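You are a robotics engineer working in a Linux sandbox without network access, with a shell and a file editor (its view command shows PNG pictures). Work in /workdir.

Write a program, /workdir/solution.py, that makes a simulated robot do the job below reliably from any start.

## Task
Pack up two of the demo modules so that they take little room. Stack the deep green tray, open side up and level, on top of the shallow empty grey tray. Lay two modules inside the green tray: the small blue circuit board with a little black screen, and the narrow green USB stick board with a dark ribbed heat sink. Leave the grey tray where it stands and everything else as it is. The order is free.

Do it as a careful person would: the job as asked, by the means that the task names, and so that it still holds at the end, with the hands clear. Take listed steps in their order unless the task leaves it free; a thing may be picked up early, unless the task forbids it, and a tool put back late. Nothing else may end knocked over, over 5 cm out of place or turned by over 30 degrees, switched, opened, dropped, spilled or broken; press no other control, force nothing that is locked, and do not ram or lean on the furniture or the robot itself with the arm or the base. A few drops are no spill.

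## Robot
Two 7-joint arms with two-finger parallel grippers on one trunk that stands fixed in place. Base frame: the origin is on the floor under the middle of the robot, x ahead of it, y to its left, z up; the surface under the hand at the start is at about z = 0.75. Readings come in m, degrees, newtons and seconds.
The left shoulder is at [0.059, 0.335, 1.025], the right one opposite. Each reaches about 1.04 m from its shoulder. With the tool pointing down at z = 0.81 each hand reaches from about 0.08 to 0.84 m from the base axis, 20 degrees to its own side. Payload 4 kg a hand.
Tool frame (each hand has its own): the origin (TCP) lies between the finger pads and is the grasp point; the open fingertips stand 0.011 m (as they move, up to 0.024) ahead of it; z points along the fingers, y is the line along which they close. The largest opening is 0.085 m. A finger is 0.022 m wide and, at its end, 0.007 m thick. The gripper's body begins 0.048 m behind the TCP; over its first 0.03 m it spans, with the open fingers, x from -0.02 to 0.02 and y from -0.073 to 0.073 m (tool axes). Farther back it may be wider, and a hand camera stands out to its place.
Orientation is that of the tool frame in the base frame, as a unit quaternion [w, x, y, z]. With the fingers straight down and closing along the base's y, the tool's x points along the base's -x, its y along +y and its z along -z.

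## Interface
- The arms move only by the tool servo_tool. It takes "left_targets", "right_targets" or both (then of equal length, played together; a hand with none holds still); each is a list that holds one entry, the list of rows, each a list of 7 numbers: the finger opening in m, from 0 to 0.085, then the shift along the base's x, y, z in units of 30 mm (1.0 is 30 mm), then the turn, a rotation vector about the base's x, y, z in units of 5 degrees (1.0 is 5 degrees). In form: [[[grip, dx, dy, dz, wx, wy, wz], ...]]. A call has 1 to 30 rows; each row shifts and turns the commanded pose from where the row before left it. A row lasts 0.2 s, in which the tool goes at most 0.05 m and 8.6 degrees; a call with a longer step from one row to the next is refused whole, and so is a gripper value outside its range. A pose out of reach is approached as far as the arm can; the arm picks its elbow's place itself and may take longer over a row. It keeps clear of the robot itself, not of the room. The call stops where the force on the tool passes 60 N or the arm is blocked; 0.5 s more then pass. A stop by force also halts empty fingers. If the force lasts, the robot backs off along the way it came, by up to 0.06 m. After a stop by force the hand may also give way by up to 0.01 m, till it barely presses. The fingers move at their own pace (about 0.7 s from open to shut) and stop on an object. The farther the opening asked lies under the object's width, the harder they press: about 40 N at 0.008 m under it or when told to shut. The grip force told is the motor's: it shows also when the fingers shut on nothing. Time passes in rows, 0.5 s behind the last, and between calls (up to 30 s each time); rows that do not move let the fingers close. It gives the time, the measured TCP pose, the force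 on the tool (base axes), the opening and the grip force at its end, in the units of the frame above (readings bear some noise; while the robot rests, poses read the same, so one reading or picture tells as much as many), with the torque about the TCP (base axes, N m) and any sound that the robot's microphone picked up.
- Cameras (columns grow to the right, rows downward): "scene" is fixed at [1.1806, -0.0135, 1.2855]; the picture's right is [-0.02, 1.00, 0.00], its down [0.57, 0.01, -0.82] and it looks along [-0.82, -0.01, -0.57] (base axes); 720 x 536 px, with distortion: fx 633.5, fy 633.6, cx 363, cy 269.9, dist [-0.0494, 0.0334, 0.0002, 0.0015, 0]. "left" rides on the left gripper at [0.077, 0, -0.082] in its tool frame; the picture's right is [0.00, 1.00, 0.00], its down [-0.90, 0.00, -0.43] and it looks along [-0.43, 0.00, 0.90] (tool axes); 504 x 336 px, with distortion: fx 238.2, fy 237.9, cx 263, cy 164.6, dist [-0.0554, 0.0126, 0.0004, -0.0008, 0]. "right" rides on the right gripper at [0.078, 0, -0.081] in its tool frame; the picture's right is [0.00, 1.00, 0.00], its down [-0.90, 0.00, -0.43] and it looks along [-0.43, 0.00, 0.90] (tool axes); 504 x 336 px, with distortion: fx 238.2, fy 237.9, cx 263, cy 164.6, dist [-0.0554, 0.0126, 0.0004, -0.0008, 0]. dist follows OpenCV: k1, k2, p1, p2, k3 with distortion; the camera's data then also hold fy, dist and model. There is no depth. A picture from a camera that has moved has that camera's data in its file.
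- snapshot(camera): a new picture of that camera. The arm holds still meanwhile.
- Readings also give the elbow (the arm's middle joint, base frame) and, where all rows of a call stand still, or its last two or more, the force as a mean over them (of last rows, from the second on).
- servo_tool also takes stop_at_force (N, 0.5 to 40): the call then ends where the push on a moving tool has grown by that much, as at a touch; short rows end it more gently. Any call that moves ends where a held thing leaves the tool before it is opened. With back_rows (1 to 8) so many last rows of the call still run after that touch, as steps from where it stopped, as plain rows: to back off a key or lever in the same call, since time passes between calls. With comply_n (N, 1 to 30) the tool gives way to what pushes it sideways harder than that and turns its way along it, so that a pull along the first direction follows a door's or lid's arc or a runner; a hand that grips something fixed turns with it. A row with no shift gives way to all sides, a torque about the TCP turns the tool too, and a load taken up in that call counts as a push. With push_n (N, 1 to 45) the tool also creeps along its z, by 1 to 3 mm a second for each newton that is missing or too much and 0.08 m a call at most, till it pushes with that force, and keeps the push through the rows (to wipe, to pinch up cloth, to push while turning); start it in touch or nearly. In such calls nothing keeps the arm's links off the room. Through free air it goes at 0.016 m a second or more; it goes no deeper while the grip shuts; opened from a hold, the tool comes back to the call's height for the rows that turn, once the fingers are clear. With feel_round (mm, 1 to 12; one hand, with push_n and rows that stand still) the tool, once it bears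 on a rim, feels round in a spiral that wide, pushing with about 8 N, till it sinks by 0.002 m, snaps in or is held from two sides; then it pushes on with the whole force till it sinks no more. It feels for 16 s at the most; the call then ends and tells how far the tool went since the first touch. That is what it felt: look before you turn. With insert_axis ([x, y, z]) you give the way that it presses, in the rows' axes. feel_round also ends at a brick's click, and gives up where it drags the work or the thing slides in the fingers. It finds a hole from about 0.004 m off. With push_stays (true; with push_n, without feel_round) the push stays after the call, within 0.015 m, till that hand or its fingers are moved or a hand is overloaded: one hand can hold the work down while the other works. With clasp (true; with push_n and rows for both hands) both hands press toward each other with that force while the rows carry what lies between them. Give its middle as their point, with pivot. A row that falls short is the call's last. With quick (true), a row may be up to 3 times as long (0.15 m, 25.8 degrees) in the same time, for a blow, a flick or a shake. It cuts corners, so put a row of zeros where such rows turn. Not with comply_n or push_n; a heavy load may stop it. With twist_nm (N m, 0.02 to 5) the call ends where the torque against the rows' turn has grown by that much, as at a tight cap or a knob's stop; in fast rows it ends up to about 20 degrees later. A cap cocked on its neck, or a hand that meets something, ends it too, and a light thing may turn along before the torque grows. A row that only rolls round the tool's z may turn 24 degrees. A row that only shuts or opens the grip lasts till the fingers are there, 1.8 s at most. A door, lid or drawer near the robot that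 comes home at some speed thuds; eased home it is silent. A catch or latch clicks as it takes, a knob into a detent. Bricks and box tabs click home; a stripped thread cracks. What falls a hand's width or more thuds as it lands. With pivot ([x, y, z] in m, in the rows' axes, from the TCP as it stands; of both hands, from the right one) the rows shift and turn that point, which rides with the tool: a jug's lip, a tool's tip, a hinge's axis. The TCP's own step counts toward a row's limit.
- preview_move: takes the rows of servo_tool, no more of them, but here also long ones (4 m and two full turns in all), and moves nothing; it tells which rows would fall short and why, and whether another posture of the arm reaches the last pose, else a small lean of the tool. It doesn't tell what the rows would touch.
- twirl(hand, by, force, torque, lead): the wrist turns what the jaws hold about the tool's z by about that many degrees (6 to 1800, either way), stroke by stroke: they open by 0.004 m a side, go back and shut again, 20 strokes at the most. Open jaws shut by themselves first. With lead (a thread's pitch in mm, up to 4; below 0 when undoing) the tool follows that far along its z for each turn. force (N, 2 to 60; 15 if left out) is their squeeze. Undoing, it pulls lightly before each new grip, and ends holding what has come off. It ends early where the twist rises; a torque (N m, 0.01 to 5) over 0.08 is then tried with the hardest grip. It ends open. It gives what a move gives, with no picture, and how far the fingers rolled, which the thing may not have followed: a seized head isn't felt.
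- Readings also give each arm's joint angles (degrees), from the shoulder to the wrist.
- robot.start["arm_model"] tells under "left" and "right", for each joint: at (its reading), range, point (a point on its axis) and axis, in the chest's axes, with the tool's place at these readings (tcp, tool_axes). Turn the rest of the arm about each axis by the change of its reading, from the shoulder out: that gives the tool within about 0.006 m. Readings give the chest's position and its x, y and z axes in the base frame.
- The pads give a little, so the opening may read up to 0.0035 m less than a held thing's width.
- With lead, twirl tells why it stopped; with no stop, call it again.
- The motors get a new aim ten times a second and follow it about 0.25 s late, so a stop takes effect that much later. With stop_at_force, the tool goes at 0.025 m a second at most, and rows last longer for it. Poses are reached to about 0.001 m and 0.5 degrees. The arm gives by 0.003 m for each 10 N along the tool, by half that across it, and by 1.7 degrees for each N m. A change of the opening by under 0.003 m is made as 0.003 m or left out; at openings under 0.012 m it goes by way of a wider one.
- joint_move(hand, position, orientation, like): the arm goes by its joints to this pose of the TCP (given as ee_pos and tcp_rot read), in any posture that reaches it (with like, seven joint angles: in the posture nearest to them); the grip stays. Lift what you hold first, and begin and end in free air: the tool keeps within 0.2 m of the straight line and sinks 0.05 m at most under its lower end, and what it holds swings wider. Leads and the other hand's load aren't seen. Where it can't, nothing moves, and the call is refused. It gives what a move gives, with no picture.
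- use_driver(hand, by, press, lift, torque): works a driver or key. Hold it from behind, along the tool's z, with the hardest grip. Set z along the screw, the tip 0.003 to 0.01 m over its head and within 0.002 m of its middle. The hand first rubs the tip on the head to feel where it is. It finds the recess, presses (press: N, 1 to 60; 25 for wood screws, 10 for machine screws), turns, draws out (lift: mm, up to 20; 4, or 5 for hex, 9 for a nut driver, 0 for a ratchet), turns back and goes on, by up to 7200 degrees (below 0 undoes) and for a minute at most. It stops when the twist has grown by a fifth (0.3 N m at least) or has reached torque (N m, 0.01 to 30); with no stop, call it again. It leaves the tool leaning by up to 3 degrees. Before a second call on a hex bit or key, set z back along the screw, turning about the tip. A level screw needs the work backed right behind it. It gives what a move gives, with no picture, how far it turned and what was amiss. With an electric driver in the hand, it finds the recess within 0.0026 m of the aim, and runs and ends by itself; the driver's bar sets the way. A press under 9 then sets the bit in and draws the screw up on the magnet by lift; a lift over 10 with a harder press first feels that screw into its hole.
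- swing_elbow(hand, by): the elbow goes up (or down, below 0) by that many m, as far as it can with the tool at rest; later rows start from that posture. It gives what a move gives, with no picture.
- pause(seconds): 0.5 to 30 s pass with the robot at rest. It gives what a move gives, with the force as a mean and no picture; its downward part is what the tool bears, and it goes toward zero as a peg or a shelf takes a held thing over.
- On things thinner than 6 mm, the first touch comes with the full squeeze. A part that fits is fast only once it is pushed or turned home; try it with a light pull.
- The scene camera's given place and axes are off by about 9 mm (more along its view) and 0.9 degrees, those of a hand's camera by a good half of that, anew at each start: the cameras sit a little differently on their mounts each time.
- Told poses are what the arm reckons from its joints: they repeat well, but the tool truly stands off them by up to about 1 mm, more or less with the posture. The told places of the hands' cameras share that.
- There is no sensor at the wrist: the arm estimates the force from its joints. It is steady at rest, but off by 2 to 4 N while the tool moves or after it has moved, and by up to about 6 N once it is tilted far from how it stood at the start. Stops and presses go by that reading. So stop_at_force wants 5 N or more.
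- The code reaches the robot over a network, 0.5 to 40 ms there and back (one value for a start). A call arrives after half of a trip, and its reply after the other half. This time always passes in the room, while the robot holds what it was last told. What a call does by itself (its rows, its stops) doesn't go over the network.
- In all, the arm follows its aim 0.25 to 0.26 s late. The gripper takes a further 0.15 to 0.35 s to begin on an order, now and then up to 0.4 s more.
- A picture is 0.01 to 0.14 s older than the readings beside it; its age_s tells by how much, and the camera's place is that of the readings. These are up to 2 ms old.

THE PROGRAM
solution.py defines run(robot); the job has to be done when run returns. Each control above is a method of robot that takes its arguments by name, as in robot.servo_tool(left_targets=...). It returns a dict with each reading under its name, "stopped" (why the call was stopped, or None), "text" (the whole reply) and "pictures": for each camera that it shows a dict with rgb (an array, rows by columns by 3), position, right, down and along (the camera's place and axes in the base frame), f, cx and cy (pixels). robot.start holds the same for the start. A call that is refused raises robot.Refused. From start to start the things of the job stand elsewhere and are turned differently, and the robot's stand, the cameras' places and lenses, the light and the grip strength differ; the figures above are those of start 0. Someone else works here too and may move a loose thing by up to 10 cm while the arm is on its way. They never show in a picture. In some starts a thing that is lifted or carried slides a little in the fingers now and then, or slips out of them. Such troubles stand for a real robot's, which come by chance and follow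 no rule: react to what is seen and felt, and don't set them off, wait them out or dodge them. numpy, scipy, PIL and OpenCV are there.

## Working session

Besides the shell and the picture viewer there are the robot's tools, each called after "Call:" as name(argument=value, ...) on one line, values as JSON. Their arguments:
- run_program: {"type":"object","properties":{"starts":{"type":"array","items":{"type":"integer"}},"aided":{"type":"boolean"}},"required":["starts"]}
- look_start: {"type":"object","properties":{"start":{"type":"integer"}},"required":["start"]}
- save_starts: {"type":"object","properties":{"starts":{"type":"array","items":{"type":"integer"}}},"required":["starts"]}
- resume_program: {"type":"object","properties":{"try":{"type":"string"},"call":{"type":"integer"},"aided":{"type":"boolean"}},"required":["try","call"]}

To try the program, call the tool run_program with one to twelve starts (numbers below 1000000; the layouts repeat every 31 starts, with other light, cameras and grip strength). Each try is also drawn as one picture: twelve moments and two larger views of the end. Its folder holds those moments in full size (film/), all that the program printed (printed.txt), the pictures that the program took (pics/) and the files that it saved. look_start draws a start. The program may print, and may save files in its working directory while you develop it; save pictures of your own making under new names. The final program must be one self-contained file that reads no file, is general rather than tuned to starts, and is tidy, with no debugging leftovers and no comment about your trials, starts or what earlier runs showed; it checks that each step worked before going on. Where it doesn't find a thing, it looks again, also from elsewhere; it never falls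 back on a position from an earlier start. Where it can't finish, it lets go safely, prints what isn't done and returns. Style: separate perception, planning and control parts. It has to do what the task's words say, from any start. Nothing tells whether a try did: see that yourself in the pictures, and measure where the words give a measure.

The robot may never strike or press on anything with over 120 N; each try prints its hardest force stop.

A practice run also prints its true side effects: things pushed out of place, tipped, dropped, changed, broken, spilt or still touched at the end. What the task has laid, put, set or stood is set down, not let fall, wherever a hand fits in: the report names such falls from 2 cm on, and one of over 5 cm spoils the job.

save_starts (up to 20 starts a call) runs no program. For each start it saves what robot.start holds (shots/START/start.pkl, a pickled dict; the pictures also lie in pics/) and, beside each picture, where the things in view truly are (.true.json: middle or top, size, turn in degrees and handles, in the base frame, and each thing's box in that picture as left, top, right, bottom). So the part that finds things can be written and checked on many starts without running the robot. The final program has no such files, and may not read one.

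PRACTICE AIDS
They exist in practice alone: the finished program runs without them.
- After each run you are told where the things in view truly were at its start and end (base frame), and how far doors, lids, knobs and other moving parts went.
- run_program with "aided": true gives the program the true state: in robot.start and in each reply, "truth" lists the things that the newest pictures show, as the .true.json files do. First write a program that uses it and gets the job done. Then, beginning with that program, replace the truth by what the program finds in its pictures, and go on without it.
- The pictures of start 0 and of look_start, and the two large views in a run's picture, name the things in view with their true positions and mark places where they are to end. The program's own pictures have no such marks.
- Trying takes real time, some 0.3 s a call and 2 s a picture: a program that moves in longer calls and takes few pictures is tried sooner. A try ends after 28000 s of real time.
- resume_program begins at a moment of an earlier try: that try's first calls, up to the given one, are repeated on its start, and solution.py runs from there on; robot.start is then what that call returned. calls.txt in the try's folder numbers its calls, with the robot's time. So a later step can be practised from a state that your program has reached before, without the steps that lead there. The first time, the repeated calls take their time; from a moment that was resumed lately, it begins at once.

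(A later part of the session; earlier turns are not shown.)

```bash
cd /workdir && cat src/e_plan.py src/f_control.py
```

```text
# ======================================================================================
# Planning: where the hand goes to look, to grip, to carry and to set down
# ======================================================================================

WRIST = 0.3095
SHORTEST, LONGEST = 0.290, 0.720
SWIVEL = 100
TILTS = range(-25, 51, 5)
HOVER = 0.065
ROOM = 0.009
LANE = 0.026


@dataclass(frozen=True, eq=False)
class Stance:
    """A pose of the hand in which the fingers close along a level line.

    The heading is the side that the camera is on; the fingers tilt that way from straight down.
    """
    position: np.ndarray
    heading: float
    tilt: float

    @property
    def axes(self):
        (cos_h, cos_t), (sin_h, sin_t) = (wave(np.radians([self.heading, self.tilt])) for wave in (np.cos, np.sin))
        return np.array([[cos_t * cos_h, sin_h, sin_t * cos_h],
                         [cos_t * sin_h, -cos_h, sin_t * sin_h],
                         [sin_t, 0.0, -cos_t]])

    @property
    def pose(self):
        return frame(self.position, self.axes)

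    def moved(self, shift):
        return replace(self, position=self.position + shift)

    def at_height(self, z):
        return self.moved(UP * (z - self.position[2]))

    def following(self, before, after):
        """The stance that goes along with a thing which has slid from one pose to another."""
        change = after @ inverse(before)
        return Stance(carry(change, self.position), self.heading + bearing(change[:3, 0]), self.tilt)


def stance_of(position, axes):
    return Stance(np.asarray(position, float), bearing(axes[:, 1]) + 90,
                  np.degrees(np.arctan2(axes[2, 0], -axes[2, 2])))


@dataclass(frozen=True, eq=False)
class Reach:
    """Which stances one arm can take, judged by how far its wrist is from its shoulder."""
    side: str
    shoulder: np.ndarray

    def outward(self, point):
        return bearing(point - self.shoulder)

    def swivel(self, stance):
        return wrap(stance.heading - self.outward(stance.position))

    def to_wrist(self, stance):
        return stance.position - WRIST * stance.axes[:, 2] - self.shoulder

    def allows(self, stance):
        """Whether the arm reaches a stance and also the place from which it comes down to it."""
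        wrist, swivel = self.to_wrist(stance), self.swivel(stance)
        return abs(swivel) <= SWIVEL and stance.tilt * np.cos(np.radians(swivel)) > -15 and all(
            SHORTEST < np.linalg.norm(wrist + UP * lift) < LONGEST for lift in (0, HOVER))

    def awkwardness(self, stance):
        """A cost for being turned, tilted or across the robot's middle."""
        across = max(0.0, -stance.position[1] * np.sign(self.shoulder[1]))
        return (self.swivel(stance) / 90) ** 2 + abs(stance.tilt) / 30 + across / 0.15

    def drawn_in(self, stance):
        wrist = self.to_wrist(stance)
        excess = np.hypot(*wrist[:2]) - np.sqrt((LONGEST + 0.005) ** 2 - wrist[2] ** 2)
        return stance.moved(-max(excess, 0) * flat(bearing(wrist)))

    def between(self, start, goal, step, swivel=None):
        """Stances along the line to a goal, turning the way round that keeps the wrist untwisted."""
        first = self.outward(start.position) + (self.swivel(start) if swivel is None else swivel)
        change = np.array([self.outward(goal.position) + self.swivel(goal) - first, goal.tilt - start.tilt])
        way = goal.position - start.position
        count = int(max(np.linalg.norm(way) / step, np.linalg.norm(change) / min(7.5, 300 * step))) + 1
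        return [self.drawn_in(Stance(start.position + share * way, *([first, start.tilt] + share * change)))
                for share in np.arange(1, count + 1) / count]

    def rest(self):
        return Stance(self.shoulder + [0.36, 0.08 * np.sign(self.shoulder[1]), 0.02], 0.0, 10.0)

    def watching(self, point, height=0.24, sight=CAMERA_AXES[2], swivel=0.0):
        """A stance that has the camera this high over a point, and the point on a line of sight."""
        for tilt in range(20, 63, 3):
            stance = Stance(point, self.outward(point) + swivel, tilt)
            ray = stance.axes @ sight
            stance = stance.moved(ray / ray[2] * height - stance.axes @ CAMERA_AT)
            if np.linalg.norm(self.to_wrist(stance)) < LONGEST - 0.02:
                break
        return stance


def survey_ring(stance):
    """Stances round a first one that give views for telling heights."""
    ahead, left = flat(stance.heading), flat(stance.heading + 90)
    return [stance.moved(a * ahead + b * left)
            for a, b in ((0.015, 0.03), (-0.035, 0.045), (-0.07, 0.0), (-0.035, -0.045), (0.015, -0.03))]


def pillars(tops, cell=0.004):
    """Points that fill the room from each of these points down to the table."""
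    heights = np.arange(0, tops[:, 2].max(initial=TABLE) - TABLE, cell)
    points = (tops[:, None] - heights[:, None] * UP).reshape(-1, 3)
    points = points[points[:, 2] > TABLE]
    return points[np.unique(np.round(points / cell), axis=0, return_index=True)[1]]


def body_points(thing, pose):
    """Points that fill a module, or the walls of a tray."""
    grid = np.array(list(itertools.product(*(np.linspace(low, high, int((high - low) / 0.004) + 2)
                                             for low, high in np.reshape(thing.hull, (3, 2))))))
    if thing.is_tray:
        grid = grid[np.abs(grid[:, :2]).max(axis=1) > thing.size[0] / 2 - 0.0045]
    return carry(pose, grid)


def depth_outside(points, pose, boxes):
    """For each point, how far it is from the nearest of some boxes; below zero inside one."""
    local, boxes = carry(inverse(pose), points)[:, None], np.asarray(boxes)
    beyond = np.maximum(boxes[:, 0::2] - local, local - boxes[:, 1::2])
    return (np.linalg.norm(np.maximum(beyond, 0), axis=2) + np.minimum(beyond.max(axis=2), 0)).min(axis=1)


def gap(points, pose, boxes):
    """The least distance between points and boxes, counted up to 0.02."""
    bounds = np.asarray(boxes).reshape(-1, 3, 2)
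    local = carry(inverse(pose), points)
    near = np.all((local > bounds.min(axis=(0, 2)) - 0.02) & (local < bounds.max(axis=(0, 2)) + 0.02), axis=1)
    return depth_outside(points[near], pose, boxes).min(initial=0.02)


def crowding(distance, wanted=ROOM):
    """A cost for having less room than wanted."""
    return (max(0.0, wanted - distance) / 0.003) ** 2 if distance > 0.0005 else np.inf


def cheapest(options, surcharge):
    """The least sum of an option's cost and its surcharge, and that option (None if none will do)."""
    least, best = np.inf, None
    for cost, option in sorted(options, key=lambda pair: pair[0]):
        if cost >= least:
            break
        total = cost + surcharge(option)
        if total < least:
            least, best = total, option
    return least, best


@dataclass(frozen=True, eq=False)
class Grip:
    """A way to take a thing: its width between the pads, and how wide they open to get round it."""
    reach: Reach
    stance: Stance
    width: float
    opening: float

    def squared(self, pose):
        """The thing's pose once the closing fingers have turned it square between them."""
        twist = turn(alignment(pose[:3, :3].T, self.stance.axes[:, 1]))
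        return frame(self.stance.position, twist) @ frame(-self.stance.position) @ pose

    def resembles(self, other):
        a, b = self.stance, other.stance
        return (self.reach is other.reach and np.linalg.norm(a.position - b.position) < 0.012
                and abs(wrap(a.heading - b.heading)) < 12 and abs(a.tilt - b.tilt) < 12)


@functools.lru_cache(maxsize=None)
def bite(tilt, width):
    """How far ahead of the TCP the pads' lowest centimetre lies, and how far below it they end."""
    pad = np.array(list(itertools.product(np.linspace(-PAD_HALF, PAD_HALF, 12), [0.0],
                                          fingertip(width) - np.linspace(0, 0.03, 16))))
    pad = pad @ Stance(np.zeros(3), 0.0, tilt).axes.T
    return pad[pad[:, 2] < pad[:, 2].min() + 0.010, 0].mean(), -pad[:, 2].min()


def turns_to_right(thing, pose):
    """How many quarter turns from screen up the board comes to lie if let go at a pose. Nothing else needs any."""
    return int(np.searchsorted([55, 108], np.degrees(np.arccos(np.clip(pose[2, 2], -1, 1))))) if thing is BOARD else 0


def pinches(reaches, point, lowest, heading, width, least_tilt=0):
    """The reachable stances that close on a point with the fingertips at a height, by arm and tilt."""
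    for tilt in TILTS[TILTS.index(least_tilt):]:
        ahead, below = bite(tilt, width)
        stance = Stance(point - ahead * flat(heading), heading, tilt).at_height(lowest + below)
        yield from ((reach, stance) for reach in reaches if reach.allows(stance))


def module_grips(reaches, module, pose):
    """Grips across a module's width, askew if need be, or from end to end; each with a cost."""
    half_height = np.ptp(corners(module.hull) @ (turn(lean(pose)) @ pose[:3, :3])[2]) / 2
    on_end = abs(pose[2, 0]) > 0.9
    least_tilt = TILTS[0] if turns_to_right(module, pose) or abs(pose[2, 0]) > 0.3 else 0
    for quarter in range(0, 4, 2 if on_end else 1):
        square = bearing(pose[:3, 2 if on_end else 0]) + 90 * quarter
        width = np.ptp(module.outline(pose) @ flat(square + 90))
        if width > WIDEST - 0.014:
            continue
        if quarter % 2:
            holds = np.outer([0.0, -0.007, 0.007], flat(square))
            ways = itertools.product(holds, range(-10, 11, 5), [0.007], [0.014, 0.02])
        else:
            holds = module.holds @ pose[:3, :3].T
            ways = itertools.product(holds, range(-30, 31, 5), [0.003, 0.006], [0.011, 0.018])
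        for hold, skew, rise, play in ways:
            point = module.middle(pose) + hold
            lowest = point[2] - half_height + rise
            if lowest < module.bottom(pose) + 0.002:
                continue
            slant = np.radians(abs(skew))
            opening = min(WIDEST, width / np.cos(slant) + 2 * PAD_HALF * np.tan(slant) + play)
            cost = ((skew / 14) ** 2 + np.linalg.norm(hold - holds[0]) / 0.012 + rise / 0.004
                    + 2.0 * (quarter % 2) + 1.0 * (play < 0.015))
            for reach, stance in pinches(reaches, point, lowest, square + skew, width, least_tilt):
                yield cost + reach.awkwardness(stance), Grip(reach, stance, width, opening)


def tray_grips(reaches, tray, pose):
    """Pinches of a tray's wall; each with a cost."""
    for quarter, hold in itertools.product(range(4), (0.0, -0.02, 0.02)):
        wall = pose @ frame(np.zeros(3), turn(UP * 90 * quarter))
        point = carry(wall, [hold, (tray.size[1] - GREEN_WALL) / 2, tray.size[2] / 2])
        for heading in bearing(wall[:3, 0]) + np.array([0, 180]):
            for reach, stance in pinches(reaches, point, point[2] - 0.007, heading, GREEN_WALL):
                cost = abs(hold) / 0.01 + stance.tilt / 30 + reach.awkwardness(stance)
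                yield cost, Grip(reach, stance, GREEN_WALL, 0.025)


def spots_in_tray(pose, module):
    """Places for a module in the green tray as (cost, middle, bearing); those that leave most room are cheapest."""
    end = 0.053 - module.size[0] / 2
    alongs = [0.0] + [side * (end + more) for side in (-1, 1) for more in (0.0, 0.007, 0.014)]
    for yaw, along, across in itertools.product(range(0, 360, 45), alongs,
                                                LANE * np.array([-1.3, -1, -0.7, 0, 0.7, 1, 1.3])):
        cost = abs(abs(along) - end) / 0.015 + abs(abs(across) - LANE) / 0.012 + 3.0 * (yaw % 90 != 0)
        middle = carry(pose, along * flat(yaw) + across * flat(yaw + 90) + UP * GREEN_FLOOR)
        yield cost, middle, bearing(pose[:3, 0]) + yaw


def spots_on_tray(pose):
    """Places for the green tray on the grey one as (cost, middle, bearing); square on is cheapest."""
    for yaw in range(0, 360, 15):
        yield 3.0 * (yaw % 90 != 0), carry(pose, UP * GREY.size[2]), bearing(pose[:3, 0]) + yaw


def release_opening(width):
    return min(WIDEST, max(width + 0.011, 0.022))


def landing_tilts(start, thing, held):
    """Tilts of the hand for setting a thing down; held is its pose in the tool frame.

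    It is laid on its nearest face if the hand can tilt so far. What stands on end may be laid
    either way, and a tipped board that is held from end to end may be rolled toward screen up.
    """
    pose = start.pose @ held
    upright = turn(-lean(pose)) @ UP @ start.axes
    tilts = [start.tilt, np.clip(np.degrees(np.arctan2(upright[0], -upright[2])), TILTS[0], TILTS[-1])]
    if abs(pose[2, 0]) > 0.7 or abs(held[1, 0]) > 0.9 and turns_to_right(thing, pose):
        tilts += TILTS[::5]
    return np.unique(np.round(tilts))


def plan_landing(reach, start, thing, held, width, spots, obstacles):
    """The cost and the stance for setting a held thing down; if it must be taken again, amid the spots."""
    amid = np.mean([middle for _, middle, _ in spots], axis=0)
    options = []
    for tilt in landing_tilts(start, thing, held):
        tilted = Stance(np.zeros(3), 0.0, tilt).pose @ held
        turns, askew = turns_to_right(thing, tilted), np.sum((lean(tilted) / 8) ** 2)
        for cost, middle, yaw in spots:
            stance = Stance(np.zeros(3), yaw - bearing(tilted[:3, 0]), tilt)
            pose = stance.pose @ held
            stance = stance.moved(thing.standing(middle, middle[2], pose[:3, :3])[:3, 3] - pose[:3, 3])
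            if reach.allows(stance):
                cost = 40 * turns + np.linalg.norm(middle - amid) / 0.005 if turns else cost
                effort = abs(wrap(stance.heading - start.heading)) / 90
                effort += np.linalg.norm(stance.position - start.position) / 0.15
                options.append((cost + askew + effort + reach.awkwardness(stance), stance))
    hand = hand_boxes(release_opening(width))
    return cheapest(options, lambda stance: crowding(gap(obstacles, stance.pose, hand))
                    + crowding(gap(obstacles, stance.pose @ held, [thing.hull])))


def plan_grip(reaches, thing, pose, obstacles, spots, obstacles_at_spots, failed):
    """The best grip that also lets the thing be set down on one of the spots, or None."""
    own = body_points(thing, pose)
    landings = {}

    def surcharge(grip):
        tool, tip = grip.stance.pose, fingertip(grip.width)
        sweep = (-PAD_HALF, PAD_HALF, -grip.opening / 2, grip.opening / 2, tip - 0.024, tip)
        cost = 6.0 * sum(grip.resembles(other) for other in failed)
        cost += crowding(gap(obstacles, tool, hand_boxes(grip.opening) + [sweep]))
        if cost < np.inf:
            cost += crowding(gap(own, tool, hand_boxes(grip.opening)), 0.005)
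        if cost == np.inf:
            return cost
        squared = grip.squared(pose)
        if not thing.is_tray and thing.shift(squared, pose) > 0.002:
            cost += min(crowding(gap(obstacles, squared, [thing.hull]), 0.004), 6.0)
        held = inverse(tool) @ squared
        key = grip.reach, *np.round(held[:3].ravel() / 0.03)
        if key not in landings:
            landings[key] = plan_landing(grip.reach, grip.stance, thing, held, grip.width, spots,
                                         obstacles_at_spots)[0]
        return cost + max(0.0, landings[key] - 4) / 2

    grips = tray_grips if thing.is_tray else module_grips
    return cheapest(grips(reaches, thing, pose), surcharge)[1]


def plan_route(reach, start, goal, thing, held, width, obstacles):
    """Stances that carry a held thing from over start to over goal, as low as is clear of everything."""
    hand = hand_boxes(width)
    room = 2 * ROOM if thing.is_tray else ROOM
    lowest = thing.bottom(goal.pose @ held) + room

    def lifted(stance, level):
        return stance.moved(UP * (level - thing.bottom(stance.pose @ held)))

    def clear(stance):
        pose = stance.pose @ held
        return (thing.bottom(pose) > lowest - ROOM / 2 and gap(obstacles, pose, [thing.hull]) > room
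                and gap(obstacles, stance.pose, hand) > ROOM / 2)

    detours = [None] + [start.moved(length * flat(angle)) for length in (0.06, 0.14) for angle in range(0, 360, 45)]
    detours[1:] = sorted((via for via in detours[1:] if reach.allows(via)),
                         key=lambda via: np.linalg.norm(via.position - goal.position))
    for level, via in itertools.product(lowest + np.arange(0.002, 0.08, 0.003), detours):
        stops = [lifted(stance, level) for stance in (start, via, goal) if stance is not None]
        if all(clear(stance) for a, b in zip(stops, stops[1:]) for stance in reach.between(a, b, 0.01)):
            return stops
    return None


def plan_drag(reaches, module, pose, obstacles, target):
    """An arm and two stances for drawing a module into the open, toward a target, with the shut fingertips."""
    def hindrance(shift):
        near = depth_outside(obstacles, frame(shift) @ pose, [module.hull]) < 0.012
        return near.sum() / 50 + np.linalg.norm(module.middle(pose) + shift - target) / 0.01

    shift = min((0.03 * flat(angle) for angle in range(0, 360, 15)), key=hindrance)
    point, own = module.middle(pose) + pose[:3, :3] @ module.holds[0], body_points(module, pose)
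    top = own[np.linalg.norm((own - point)[:, :2], axis=1) < PAD_HALF, 2].max()
    options = [(reach.awkwardness(stance) + stance.tilt / 10, (reach, stance, stance.moved(shift)))
               for heading in range(0, 360, 15) for reach, stance in pinches(reaches, point, top, heading, 0.0)]
    return cheapest(options, lambda drag: crowding(gap(obstacles, drag[1].pose, hand_boxes(0.0))))[1]


# ======================================================================================
# Control: moving one arm and its fingers
# ======================================================================================

FAST, CAREFUL, GENTLE = 0.035, 0.018, 0.004
TOUCH = 7.0
FELL_SHORT = "the arm fell short"


class Setback(Exception):
    """A step didn't work out; the job looks again and goes on from what it finds."""


class Arm:
    """One arm with its hand camera. It keeps track of the pose that it was last told to hold."""

    def __init__(self, robot, side):
        self.robot, self.side, self.reading = robot, side, robot.start
        model = robot.start["arm_model"][side]
        self.reach = Reach(side, np.add(model["point"][1], robot.start["chest position"]))
        self.roll_sense = np.sign(np.dot(model["axis"][6], UP))
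        self.camera = Camera(robot.start["pictures"][side])
        self.aim, self.opening_asked, self.resting = self.measured(), WIDEST, False
        self.easy_posture = None

    def measured(self):
        w, x, y, z = self.reading[f"{self.side}_tcp_rot"]
        return frame(self.reading[f"{self.side}_ee_pos"], Rotation.from_quat([x, y, z, w]).as_matrix())

    @property
    def stance(self):
        return stance_of(self.aim[:3, 3], self.aim[:3, :3])

    @property
    def opening(self):
        return self.reading[f"{self.side}_opening"]

    def play(self, poses, **guard):
        """Run through poses, one a row. Gives the reason if the arm stopped or fell short, else None."""
        self.resting = False
        for first in range(0, len(poses), 30):
            rows, before = [], self.aim
            for pose in poses[first:first + 30]:
                spin = Rotation.from_matrix(pose[:3, :3] @ before[:3, :3].T).as_rotvec(degrees=True)
                rows.append([self.opening_asked, *((pose - before)[:3, 3] / 0.03).tolist(), *(spin / 5).tolist()])
                before = pose
            self.reading = self.robot.servo_tool(**{f"{self.side}_targets": [rows]}, **guard)
            self.aim = before
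            reason = self.reading["stopped"]
            if not reason and np.linalg.norm((self.measured() - self.aim)[:3, 3]) > 0.006:
                reason = FELL_SHORT
            if reason:
                self.aim = self.measured()
                return reason
        return None

    def move(self, *stops, step=FAST):
        """Go through stances in free air."""
        path, start = [], self.stance
        roll = self.roll_sense * self.reading[f"{self.side}_joint angles"][6]
        swivel = roll + wrap(self.reach.swivel(start) - roll)
        for stop in stops:
            path += self.reach.between(start, stop, step, swivel)
            path.append(path[-1])
            start, swivel = stop, None
        reason = self.play([stance.pose for stance in path])
        if reason:
            raise Setback(reason)

    def lower(self, stance):
        """Go down to a stance, stopping at a touch. Gives how much too high the hand ended."""
        path = self.reach.between(self.stance, stance, GENTLE)
        self.play([one.pose for one in path], stop_at_force=TOUCH)
        return self.measured()[2, 3] - stance.position[2]

    def set_fingers(self, opening):
        self.opening_asked = float(opening)
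        self.play([self.aim])
        self.play([self.aim])

    def rise(self):
        """Lift the hand straight up until it is clear of all that lies on the table."""
        if self.aim[2, 3] < TABLE + 0.11:
            self.move(self.stance.at_height(TABLE + 0.11), step=CAREFUL)

    def travel(self, stance):
        """Go somewhere with an empty, wide open hand, crossing the table at the greater of the two heights."""
        self.rise()
        self.opening_asked = WIDEST
        low, high = sorted((self.stance, stance), key=lambda one: one.position[2])
        corner = [low.at_height(high.position[2])] if high.position[2] > low.position[2] + 0.06 else []
        try:
            self.move(*corner, stance)
        except Setback as setback:
            if str(setback) != FELL_SHORT or self.easy_posture is None:
                raise
            self.unwind()
            self.move(stance)
        if self.opening < WIDEST - 0.001:
            self.set_fingers(WIDEST)

    def drag(self, start, goal):
        """Bear lightly on a thing with the shut fingertips and draw it along."""
        self.travel(start.at_height(max(TABLE + 0.11, start.position[2] + 0.02)))
        self.set_fingers(0.0)
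        self.move(start.moved(UP * 0.01), step=CAREFUL)
        if self.lower(start.moved(-UP * 0.012)) > 0.002:
            path = self.reach.between(self.stance, goal.at_height(self.aim[2, 3]), GENTLE)
            self.play([stance.pose for stance in path], push_n=TOUCH)
            self.aim = self.measured()
        self.rise()
        self.aim = self.measured()

    def unwind(self):
        """Get out of a posture that has a joint at its end, by way of the resting place."""
        self.play([self.stance.moved(UP * 0.02 * count).pose for count in range(1, 5)])
        rest = self.reach.rest()
        x, y, z, w = Rotation.from_matrix(rest.axes).as_quat().tolist()
        try:
            self.reading = self.robot.joint_move(hand=self.side, position=rest.position.tolist(),
                                                 orientation=[w, x, y, z], like=self.easy_posture)
        except self.robot.Refused as refusal:
            raise Setback(str(refusal)) from refusal
        self.aim = self.measured()

    def rest(self):
        if not self.resting:
            self.travel(self.reach.rest())
            self.resting = True
            self.easy_posture = self.easy_posture or list(self.reading[f"{self.side}_joint angles"])

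    def look(self):
        return self.camera.view(self.robot.snapshot(camera=self.side)["pictures"][self.side], self.opening)
```

```bash
cd /workdir && cat src/g_job.py
```

```text
# ======================================================================================
# The job: what is known of the table, and the steps with their checks
# ======================================================================================

TRIES = 7
IN_FRONT = np.array([0.6, 0.0, TABLE])
FINGER_SIGHT = np.array([0.0, 0.0, fingertip(WIDEST)]) - CAMERA_AT


class Stuck(Setback):
    """A step can't be done as things stand; the other steps come first."""


class Table:
    """Where the things of the job were last seen, and the tops of whatever else stands about.

    A module that has been in a hand may lie any way up. Till it is seen again it has only a pose in let_go.
    """

    def __init__(self):
        self.poses = {}
        self.let_go = {}
        self.first_places = {}
        self.clutter = np.zeros((0, 3))

    def load(self, thing):
        """A thing and what goes along with it."""
        return [thing] + [module for module in MODULES if thing is GREEN and self.is_aboard(module)]

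    def note(self, thing, pose):
        self.first_places.setdefault(thing, thing.middle(pose))
        change = pose @ inverse(self.poses.get(thing, pose))
        self.poses.update({one: change @ self.poses.get(one, pose) for one in self.load(thing)})

    def lose(self, module):
        self.let_go[module] = self.poses.pop(module)

    def lies(self, thing):
        """The ways up that are worth looking for from afar."""
        return LIES[:2] if thing in self.let_go else LIES[:1]

    def floors_at(self, thing, place):
        """The heights that a thing may rest on at a place."""
        if thing is GREEN:
            return [TABLE, TABLE + GREY.size[2]]
        if thing in MODULES and self.is_over_tray(place):
            return [carry(self.poses[GREEN], UP * GREEN_FLOOR)[2]]
        return [TABLE]

    def is_over_tray(self, place):
        return GREEN in self.poses and np.abs(carry(inverse(self.poses[GREEN]), place)[:2]).max() < GREEN.size[0] / 2

    def is_aboard(self, module):
        return module in self.poses and self.is_over_tray(module.middle(self.poses[module]))

    def unobstructed(self, view, thing):
        """A view without the things that may lie on top of this one."""
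        above = THINGS[THINGS.index(thing) + 1:] if thing.is_tray else ()
        return view.without([other.outline(self.poses[other]) for other in above if other in self.poses])

    def bodies(self, *left_out):
        return np.concatenate([np.zeros((0, 3))] + [body_points(thing, pose) for thing, pose in self.poses.items()
                                                    if thing not in left_out])

    def obstacles(self, *left_out):
        return np.concatenate([pillars(self.unexplained(self.clutter)), self.bodies(*left_out)])

    def unexplained(self, points):
        """The points that are neither in nor over a thing of the job."""
        for thing, pose in self.poses.items():
            column = np.add(thing.hull, [0, 0, 0, 0, -0.01, 0.07 if thing is GREEN else 0.01])
            points = points[depth_outside(points, pose, [column]) > 0.008]
        return dense(points)

    def add_survey(self, points, middle):
        kept = np.linalg.norm(self.clutter[:, :2] - middle[:2], axis=1) > 0.08
        self.clutter = self.unexplained(np.concatenate([self.clutter[kept], points]))

    def has_room(self, thing, pose):
        return np.sum(depth_outside(self.bodies(thing), pose, [thing.hull]) < -0.004) < 30

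    def is_credible(self, thing, sighting, points, expected):
        """Whether to believe a sighting: it must match well, be in free room, and lie as usual or show a relief.

        A poorer match will do where the thing was expected, and for a relief in the green tray.
        """
        pose, middle = sighting.pose, thing.middle(sighting.pose)
        if sighting.quality < 0.6 or sighting.share < 0.35 or not TABLE - 0.012 < thing.bottom(pose) < TABLE + 0.06:
            return False
        matches = sighting.sure or expected is not None and thing.shift(pose, expected) < 0.012
        if thing.is_tray:
            return matches and pose[2, 2] > 0.8
        if not self.has_room(thing, pose):
            return False
        if np.sum(depth_outside(points, pose, [thing.hull]) < 0.005) >= 20:
            return matches or thing in self.let_go and self.is_over_tray(middle)
        return matches and pose[2, 2] > 0.999 and thing.bottom(pose) < self.floors_at(thing, middle)[0] + 0.002

    def is_inside(self, module):
        if not self.is_aboard(module):
            return False
        outline = module.outline(inverse(self.poses[GREEN]) @ self.poses[module])
        return np.abs(outline[:, :2]).max() < GREEN.size[0] / 2 + 0.003 and outline[:, 2].max() < GREEN.size[2] + 0.005

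    def is_laid(self, module):
        """Whether a module lies down in the green tray; the board has to have its screen up."""
        return self.is_inside(module) and (module is not BOARD or self.poses[module][2, 2] > 0.94)

    def is_stacked(self):
        """Whether the green tray stands level and well centred on the grey one."""
        if GREEN not in self.poses or GREY not in self.poses:
            return False
        pose = inverse(self.poses[GREY]) @ self.poses[GREEN]
        return (np.hypot(*pose[:2, 3]) < 0.012 and abs(pose[2, 3] - GREY.size[2]) < 0.006
                and pose[2, 2] > np.cos(np.radians(3.5)))

    def undone(self):
        return [module for module in MODULES if not self.is_laid(module)] + ([] if self.is_stacked() else [GREEN])

    def destination(self, thing):
        """The spots where a thing may be set down, and the points that it must keep off there."""
        if thing is GREEN:
            return list(spots_on_tray(self.poses[GREY])), self.obstacles(GREY, *self.load(GREEN))
        return list(spots_in_tray(self.poses[GREEN], thing)), self.obstacles(thing)


class Search:
    """Finds the things with the cameras and keeps the table's record up to date."""

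    def __init__(self, robot, table):
        self.robot, self.table = robot, table
        self.arms = {side: Arm(robot, side) for side in ("left", "right")}
        self.scene = Camera(robot.start["pictures"]["scene"])
        self.first_views = {side: arm.camera.view(robot.start["pictures"][side], arm.opening)
                            for side, arm in self.arms.items()}
        self.first_views["scene"] = self.scene.view(robot.start["pictures"]["scene"])
        self.swivel = 0

    def start_afresh(self):
        """Forget what was seen standing about, and look from another side from now on."""
        self.table.clutter = self.table.clutter[:0]
        self.swivel = wrap(self.swivel + 30, 90)

    def rest(self, but=None):
        for arm in self.arms.values():
            if arm.side != but:
                arm.rest()

    def use(self, side):
        """Get one arm ready for work and the other out of its way."""
        self.rest(but=side)
        if not self.arms[side].camera.calibrated:
            self.calibrate(self.arms[side])
        return self.arms[side]

    def calibrate(self, arm):
        """Hold the open fingers against bright table to learn how the camera sits."""
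        views = [self.first_views[arm.side]]
        spot = brightest_ground(views[0], arm.reach.shoulder + [0.5, -arm.reach.shoulder[1] / 3, 0])
        for swivel in (0, 35, -35, 70, -70):
            arm.travel(arm.reach.watching(spot, 0.22, FINGER_SIGHT, swivel))
            views.append(arm.look())
            arm.camera.calibrate(views)
            if arm.camera.calibrated:
                return
        arm.camera.calibrated = True

    def overviews(self):
        """Fresh views of the whole table: from the room's camera, then from both hands held high."""
        self.rest()
        yield self.scene.view(self.robot.snapshot(camera="scene")["pictures"]["scene"])
        for (distance, tilt), side, angle in itertools.product(((0.45, 30), (0.62, 42)), self.arms, (-35, 0, 35)):
            arm = self.use(side)
            heading = angle * np.sign(arm.reach.shoulder[1])
            arm.travel(Stance(arm.reach.shoulder + distance * flat(heading) + UP * 0.05, heading, tilt))
            yield arm.look()

    def leads(self, thing):
        """Places where a thing may be, the likeliest first. What fell out of the fingers hasn't gone far."""
        table = self.table
        if thing in table.poses:
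            yield thing.middle(table.poses[thing])
        if thing in table.let_go:
            below = np.array([*thing.middle(table.let_go[thing])[:2], TABLE + 0.01])
            yield below
            yield from (below + 0.11 * flat(angle) for angle in (90, 270, 180, 0))
        elif thing not in table.poses:
            sightings = [one for view in self.first_views.values() for one in detect(view, thing)]
            yield from (thing.middle(one.pose) for one in sorted(sightings, key=lambda one: -one.quality)[:3])
        for view in self.overviews():
            poses = [one.pose for one in detect(view, thing, TABLE, table.lies(thing))]
            yield from [thing.middle(pose) for pose in poses if table.has_room(thing, pose)
                        and thing.shift(pose, table.let_go.get(thing, pose)) < 0.55][:2]

    def recognise(self, views, thing, points, around):
        """The pose of a thing in some close views, or None if it isn't clearly there."""
        table = self.table
        views = [table.unobstructed(view, thing) for view in views]
        expected = table.poses.get(thing, table.let_go.get(thing))

        def guesses():
            yield [] if expected is None else [expected]
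            yield [one.pose for one in detect(views[0], thing, table.floors_at(thing, around)[0])]
            if thing in table.let_go and len(points):
                apart = spatial.KDTree(table.bodies(thing) * [1, 1, 0.6]).query(points * [1, 1, 0.6])[0] > 0.006
                yield [one.pose for one in detect_tumbled(views[0], thing, points[apart], around, table.floors_at)]

        best = Sighting(None)
        for poses in guesses():
            for sighting in (measure(views, thing, pose, points, table.floors_at) for pose in poses[:5]):
                if sighting.quality > best.quality and table.is_credible(thing, sighting, points, expected):
                    best = sighting
            if best.quality > 0.88:
                break
        return best.pose

    def nearest_arm(self, point):
        return self.use(min(self.arms.values(),
                            key=lambda one: np.linalg.norm(one.reach.shoulder - point) + 0.08 * one.resting).side)

    def is_worth_a_visit(self, thing, point):
        """Away from the work tall things may stand, so a lead there is first checked from high above."""
        if np.linalg.norm(point - self.table.first_places.get(GREEN, IN_FRONT)) < 0.45:
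            return True
        arm = self.nearest_arm(point)
        arm.travel(arm.reach.watching(point, 0.42))
        return any(one.quality > 0.85 and np.linalg.norm(thing.middle(one.pose) - point) < 0.1
                   for one in detect(arm.look(), thing, TABLE, self.table.lies(thing)))

    def inspect(self, thing, point):
        """Look closely at a place and note what stands there. Gives views and raised points if the thing does."""
        arm = self.nearest_arm(point)
        arm.travel(arm.reach.watching(point, swivel=self.swivel))
        views = [arm.look()]
        pose = self.recognise(views, thing, np.zeros((0, 3)), point)
        if pose is None and thing not in self.table.let_go:
            return None
        if pose is not None:
            self.table.note(thing, pose)
            if np.linalg.norm((thing.middle(pose) - point)[:2]) > 0.03:
                point = thing.middle(pose)
                arm.travel(arm.reach.watching(point, swivel=self.swivel))
                views = [arm.look()]
        for stance in survey_ring(arm.stance):
            arm.move(stance)
            views.append(arm.look())
        points = raised_points(views, point)
        self.table.add_survey(points, point)
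        measured = self.recognise(views, thing, points, point)
        if measured is None and pose is not None:
            raise Setback(f"the {thing.name} changed while it was being looked at")
        if measured is not None:
            self.table.note(thing, measured)
            return views, points
        return None

    def locate(self, thing):
        """Find a thing, looking wherever it may be. Gives the close views of it and the raised points."""
        tried = []
        for point in self.leads(thing):
            within_reach = min(np.linalg.norm(arm.reach.shoulder - point) for arm in self.arms.values()) < 1.1
            if within_reach and all(np.linalg.norm((point - other)[:2]) > 0.05 for other in tried):
                tried.append(point)
                seen = self.is_worth_a_visit(thing, point) and self.inspect(thing, point)
                if seen:
                    return seen
        raise Stuck(f"the {thing.name} is nowhere to be seen")

    def take_stock(self):
        """Look at the green tray: where it stands and which modules are in it."""
        views, points = self.locate(GREEN)
        for module in MODULES:
            pose = self.recognise(views, module, points, GREEN.middle(self.table.poses[GREEN]))
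            if pose is not None:
                self.table.note(module, pose)
            elif self.table.is_aboard(module):
                self.table.lose(module)


class Handling:
    """One try at putting a module in the green tray, or the green tray on the grey one."""

    def __init__(self, arm, table, thing, grip, failed_grips):
        self.arm, self.table, self.thing, self.grip, self.failed_grips = arm, table, thing, grip, failed_grips
        self.support = GREY if thing is GREEN else GREEN
        self.held, self.held_opening, self.first_hold, self.trail = None, None, None, []

    @property
    def pose(self):
        return self.table.poses[self.thing]

    def fit(self, view, thing, sigmas=COARSE):
        return fit([self.table.unobstructed(view, thing)], thing, self.table.poses[thing], sigmas)

    def bad_grip(self, why):
        self.failed_grips.append(self.grip)
        return Setback(why)

    def move_in(self, *stops, step):
        try:
            self.arm.move(*stops, step=step)
        except Setback as setback:
            raise self.bad_grip(str(setback)) from setback

    def confirm(self, tolerance):
        """Check that the thing is still where it was, and keep the grip aimed at it."""
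        seen = self.fit(self.arm.look(), self.thing)
        if seen.quality < 0.2 or self.thing.shift(self.pose, seen.pose) > tolerance:
            raise self.bad_grip(f"the {self.thing.name} is not where it was")
        self.grip = replace(self.grip, stance=self.grip.stance.following(self.pose, seen.pose))
        self.table.note(self.thing, seen.pose)

    def approach(self):
        """Bring the open fingers down round the thing, looking on the way."""
        arm = self.arm
        arm.rise()
        arm.opening_asked = self.grip.opening
        self.move_in(self.grip.stance.at_height(max(TABLE + 0.11, self.grip.stance.position[2] + HOVER)), step=FAST)
        for height in (HOVER, self.thing.size[2] + 0.01):
            self.move_in(self.grip.stance.moved(UP * height), step=CAREFUL)
            self.confirm(0.012)
        self.move_in(self.grip.stance.at_height(arm.stance.position[2]), step=CAREFUL)
        if arm.lower(self.grip.stance) > 0.003:
            raise self.bad_grip(f"the hand touched something on its way to the {self.thing.name}")
        self.confirm(0.008)

    def close(self):
        """Shut the fingers and check that they hold the thing."""
        arm, grip = self.arm, self.grip
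        arm.set_fingers(max(0.0, grip.width - 0.010))
        if not max(0.001, grip.width - 0.006) < arm.opening < grip.width + 0.008:
            raise self.bad_grip(f"the fingers didn't close well on the {self.thing.name}")
        self.table.note(self.thing, grip.squared(self.pose))
        view = arm.look()
        seen = self.fit(view, self.thing)
        if seen.quality > 0.8:
            self.table.note(self.thing, seen.pose)
        self.held, self.held_opening, self.trail = inverse(view.tool) @ self.pose, arm.opening, [arm.stance]
        self.first_hold = view, self.held

    def is_holding(self):
        return self.held is not None and self.arm.opening > max(0.0008, self.held_opening - 0.0065)

    def bring(self, stops):
        """Carry the thing, then see how it sits in the fingers and whether its support has stayed put."""
        arm, table = self.arm, self.table
        try:
            arm.move(*stops, step=CAREFUL)
            self.trail += stops
        except Setback as setback:
            arm.set_fingers(arm.opening_asked)
            if self.is_holding() and "left the tool" not in str(setback):
                raise self.bad_grip(str(setback)) from setback
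        finally:
            table.note(self.thing, arm.aim @ self.held)
        if not self.is_holding():
            raise Setback(f"the {self.thing.name} slipped out of the fingers")
        view = arm.look()
        self.held = follow_slide(self.thing, *self.first_hold, view)
        table.note(self.thing, arm.aim @ self.held)
        unmoved, seen = self.fit(view, self.support, sigmas=()), self.fit(view, self.support)
        if unmoved.share > 0.5 and seen.sure and seen.quality > unmoved.quality + 0.08:
            table.note(self.support, seen.pose)
        elif unmoved.share > 0.5 and unmoved.quality < 0.55:
            raise Setback(f"the {self.support.name} is not where it was")

    def deliver(self):
        """Lift the thing, carry it over its spot and set it down there, planning anew after each look."""
        arm, table, thing = self.arm, self.table, self.thing
        for leg in range(6):
            landing = plan_landing(arm.reach, arm.stance, thing, self.held, self.grip.width,
                                   *table.destination(thing))[1]
            if landing is None:
                break
            if leg > 0 and thing.shift(landing.at_height(arm.aim[2, 3]).pose @ self.held, self.pose) < 0.015:
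                arm.move(landing.at_height(arm.aim[2, 3]), step=CAREFUL)
                return self.set_down(landing)
            route = plan_route(arm.reach, arm.stance, landing, thing, self.held, self.grip.width,
                               table.obstacles(*table.load(thing)))
            if route is None:
                break
            self.bring(route[:1] if leg == 0 else route)
        raise self.bad_grip(f"there is no clear way for the {thing.name}")

    def set_down(self, stance):
        """Lower the thing until it bears on what is under it, and ease off. An early touch is felt twice."""
        arm = self.arm
        past = stance.moved(-UP * (0.002 if self.thing.is_tray else 0.004))
        if arm.lower(past) > 0.012:
            arm.lower(past)
        self.table.note(self.thing, arm.measured() @ self.held)
        arm.move(arm.stance.moved(UP * 0.002))
        if not self.is_holding():
            raise Setback(f"the {self.thing.name} slipped out of the fingers")

    def put_back(self):
        """Return what is still held to where it came from; failing that, lower it where it is."""
        try:
            self.arm.move(self.arm.stance, *self.trail[:0:-1], step=CAREFUL)
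            self.set_down(self.trail[0])
        except Setback:
            if self.is_holding():
                self.arm.lower(self.arm.stance.at_height(self.trail[0].position[2]))

    def run(self):
        self.approach()
        try:
            self.close()
            self.deliver()
        except Setback:
            if self.is_holding():
                self.put_back()
            raise
        finally:
            if self.thing in MODULES:
                self.table.lose(self.thing)
            self.arm.set_fingers(release_opening(self.grip.width) if self.held is not None else self.grip.opening)
            self.arm.rise()


class Job:
    def __init__(self, robot):
        self.table = Table()
        self.search = Search(robot, self.table)
        self.failed_grips = []

    def transfer(self, thing):
        """Put a module in the green tray, or the green tray on the grey one."""
        table, search = self.table, self.search
        if thing is not GREEN:
            search.locate(thing)
            if table.is_laid(thing):
                return
        elif GREY not in table.poses or np.linalg.norm((table.poses[GREY] - table.poses[GREEN])[:2, 3]) > 0.11:
            search.locate(GREY)
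        scene = [arm.reach for arm in search.arms.values()], thing, table.poses[thing], table.obstacles(thing)
        grip = plan_grip(*scene, *table.destination(thing), self.failed_grips)
        if grip is not None:
            return Handling(search.use(grip.reach.side), table, thing, grip, self.failed_grips).run()
        drag = thing in MODULES and table.is_aboard(thing) and plan_drag(*scene, GREEN.middle(table.poses[GREEN]))
        if not drag:
            raise Stuck(f"no hand can get at the {thing.name}")
        table.lose(thing)
        search.use(drag[0].side).drag(*drag[1:])

    def work(self):
        """Take stock and do the next step, until nothing is left or nothing more can be tried."""
        tries, times_stuck = dict.fromkeys(THINGS, 0), dict.fromkeys(THINGS, 0)
        for count in range(4 * TRIES):
            thing = GREEN
            try:
                if count == 0:
                    self.search.rest()
                self.search.take_stock()
                hopeful = [one for one in self.table.undone() if tries[one] < TRIES and times_stuck[one] < 3]
                if not hopeful:
                    return
                thing = min(hopeful, key=times_stuck.get)
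                tries[thing] += 1
                self.transfer(thing)
            except Setback as setback:
                print(f"Setback: {setback}.")
                if isinstance(setback, Stuck):
                    times_stuck[thing] += 1
                    self.search.start_afresh()
                if times_stuck[GREEN] > 3:
                    return

    def finish(self):
        """Take both hands out of the way and tell how the job stands."""
        for arm in self.search.arms.values():
            try:
                arm.rest()
            except Setback as setback:
                print(f"The {arm.side} hand didn't get back to rest: {setback}.")
        undone = self.table.undone()
        for thing in undone:
            print(f"Not done: the {thing.name} is not {'on the grey' if thing is GREEN else 'in the green'} tray.")
        if not undone:
            print("Done: both modules lie in the green tray, which stands on the grey tray.")


def run(robot):
    job = Job(robot)
    job.work()
    job.finish()
```

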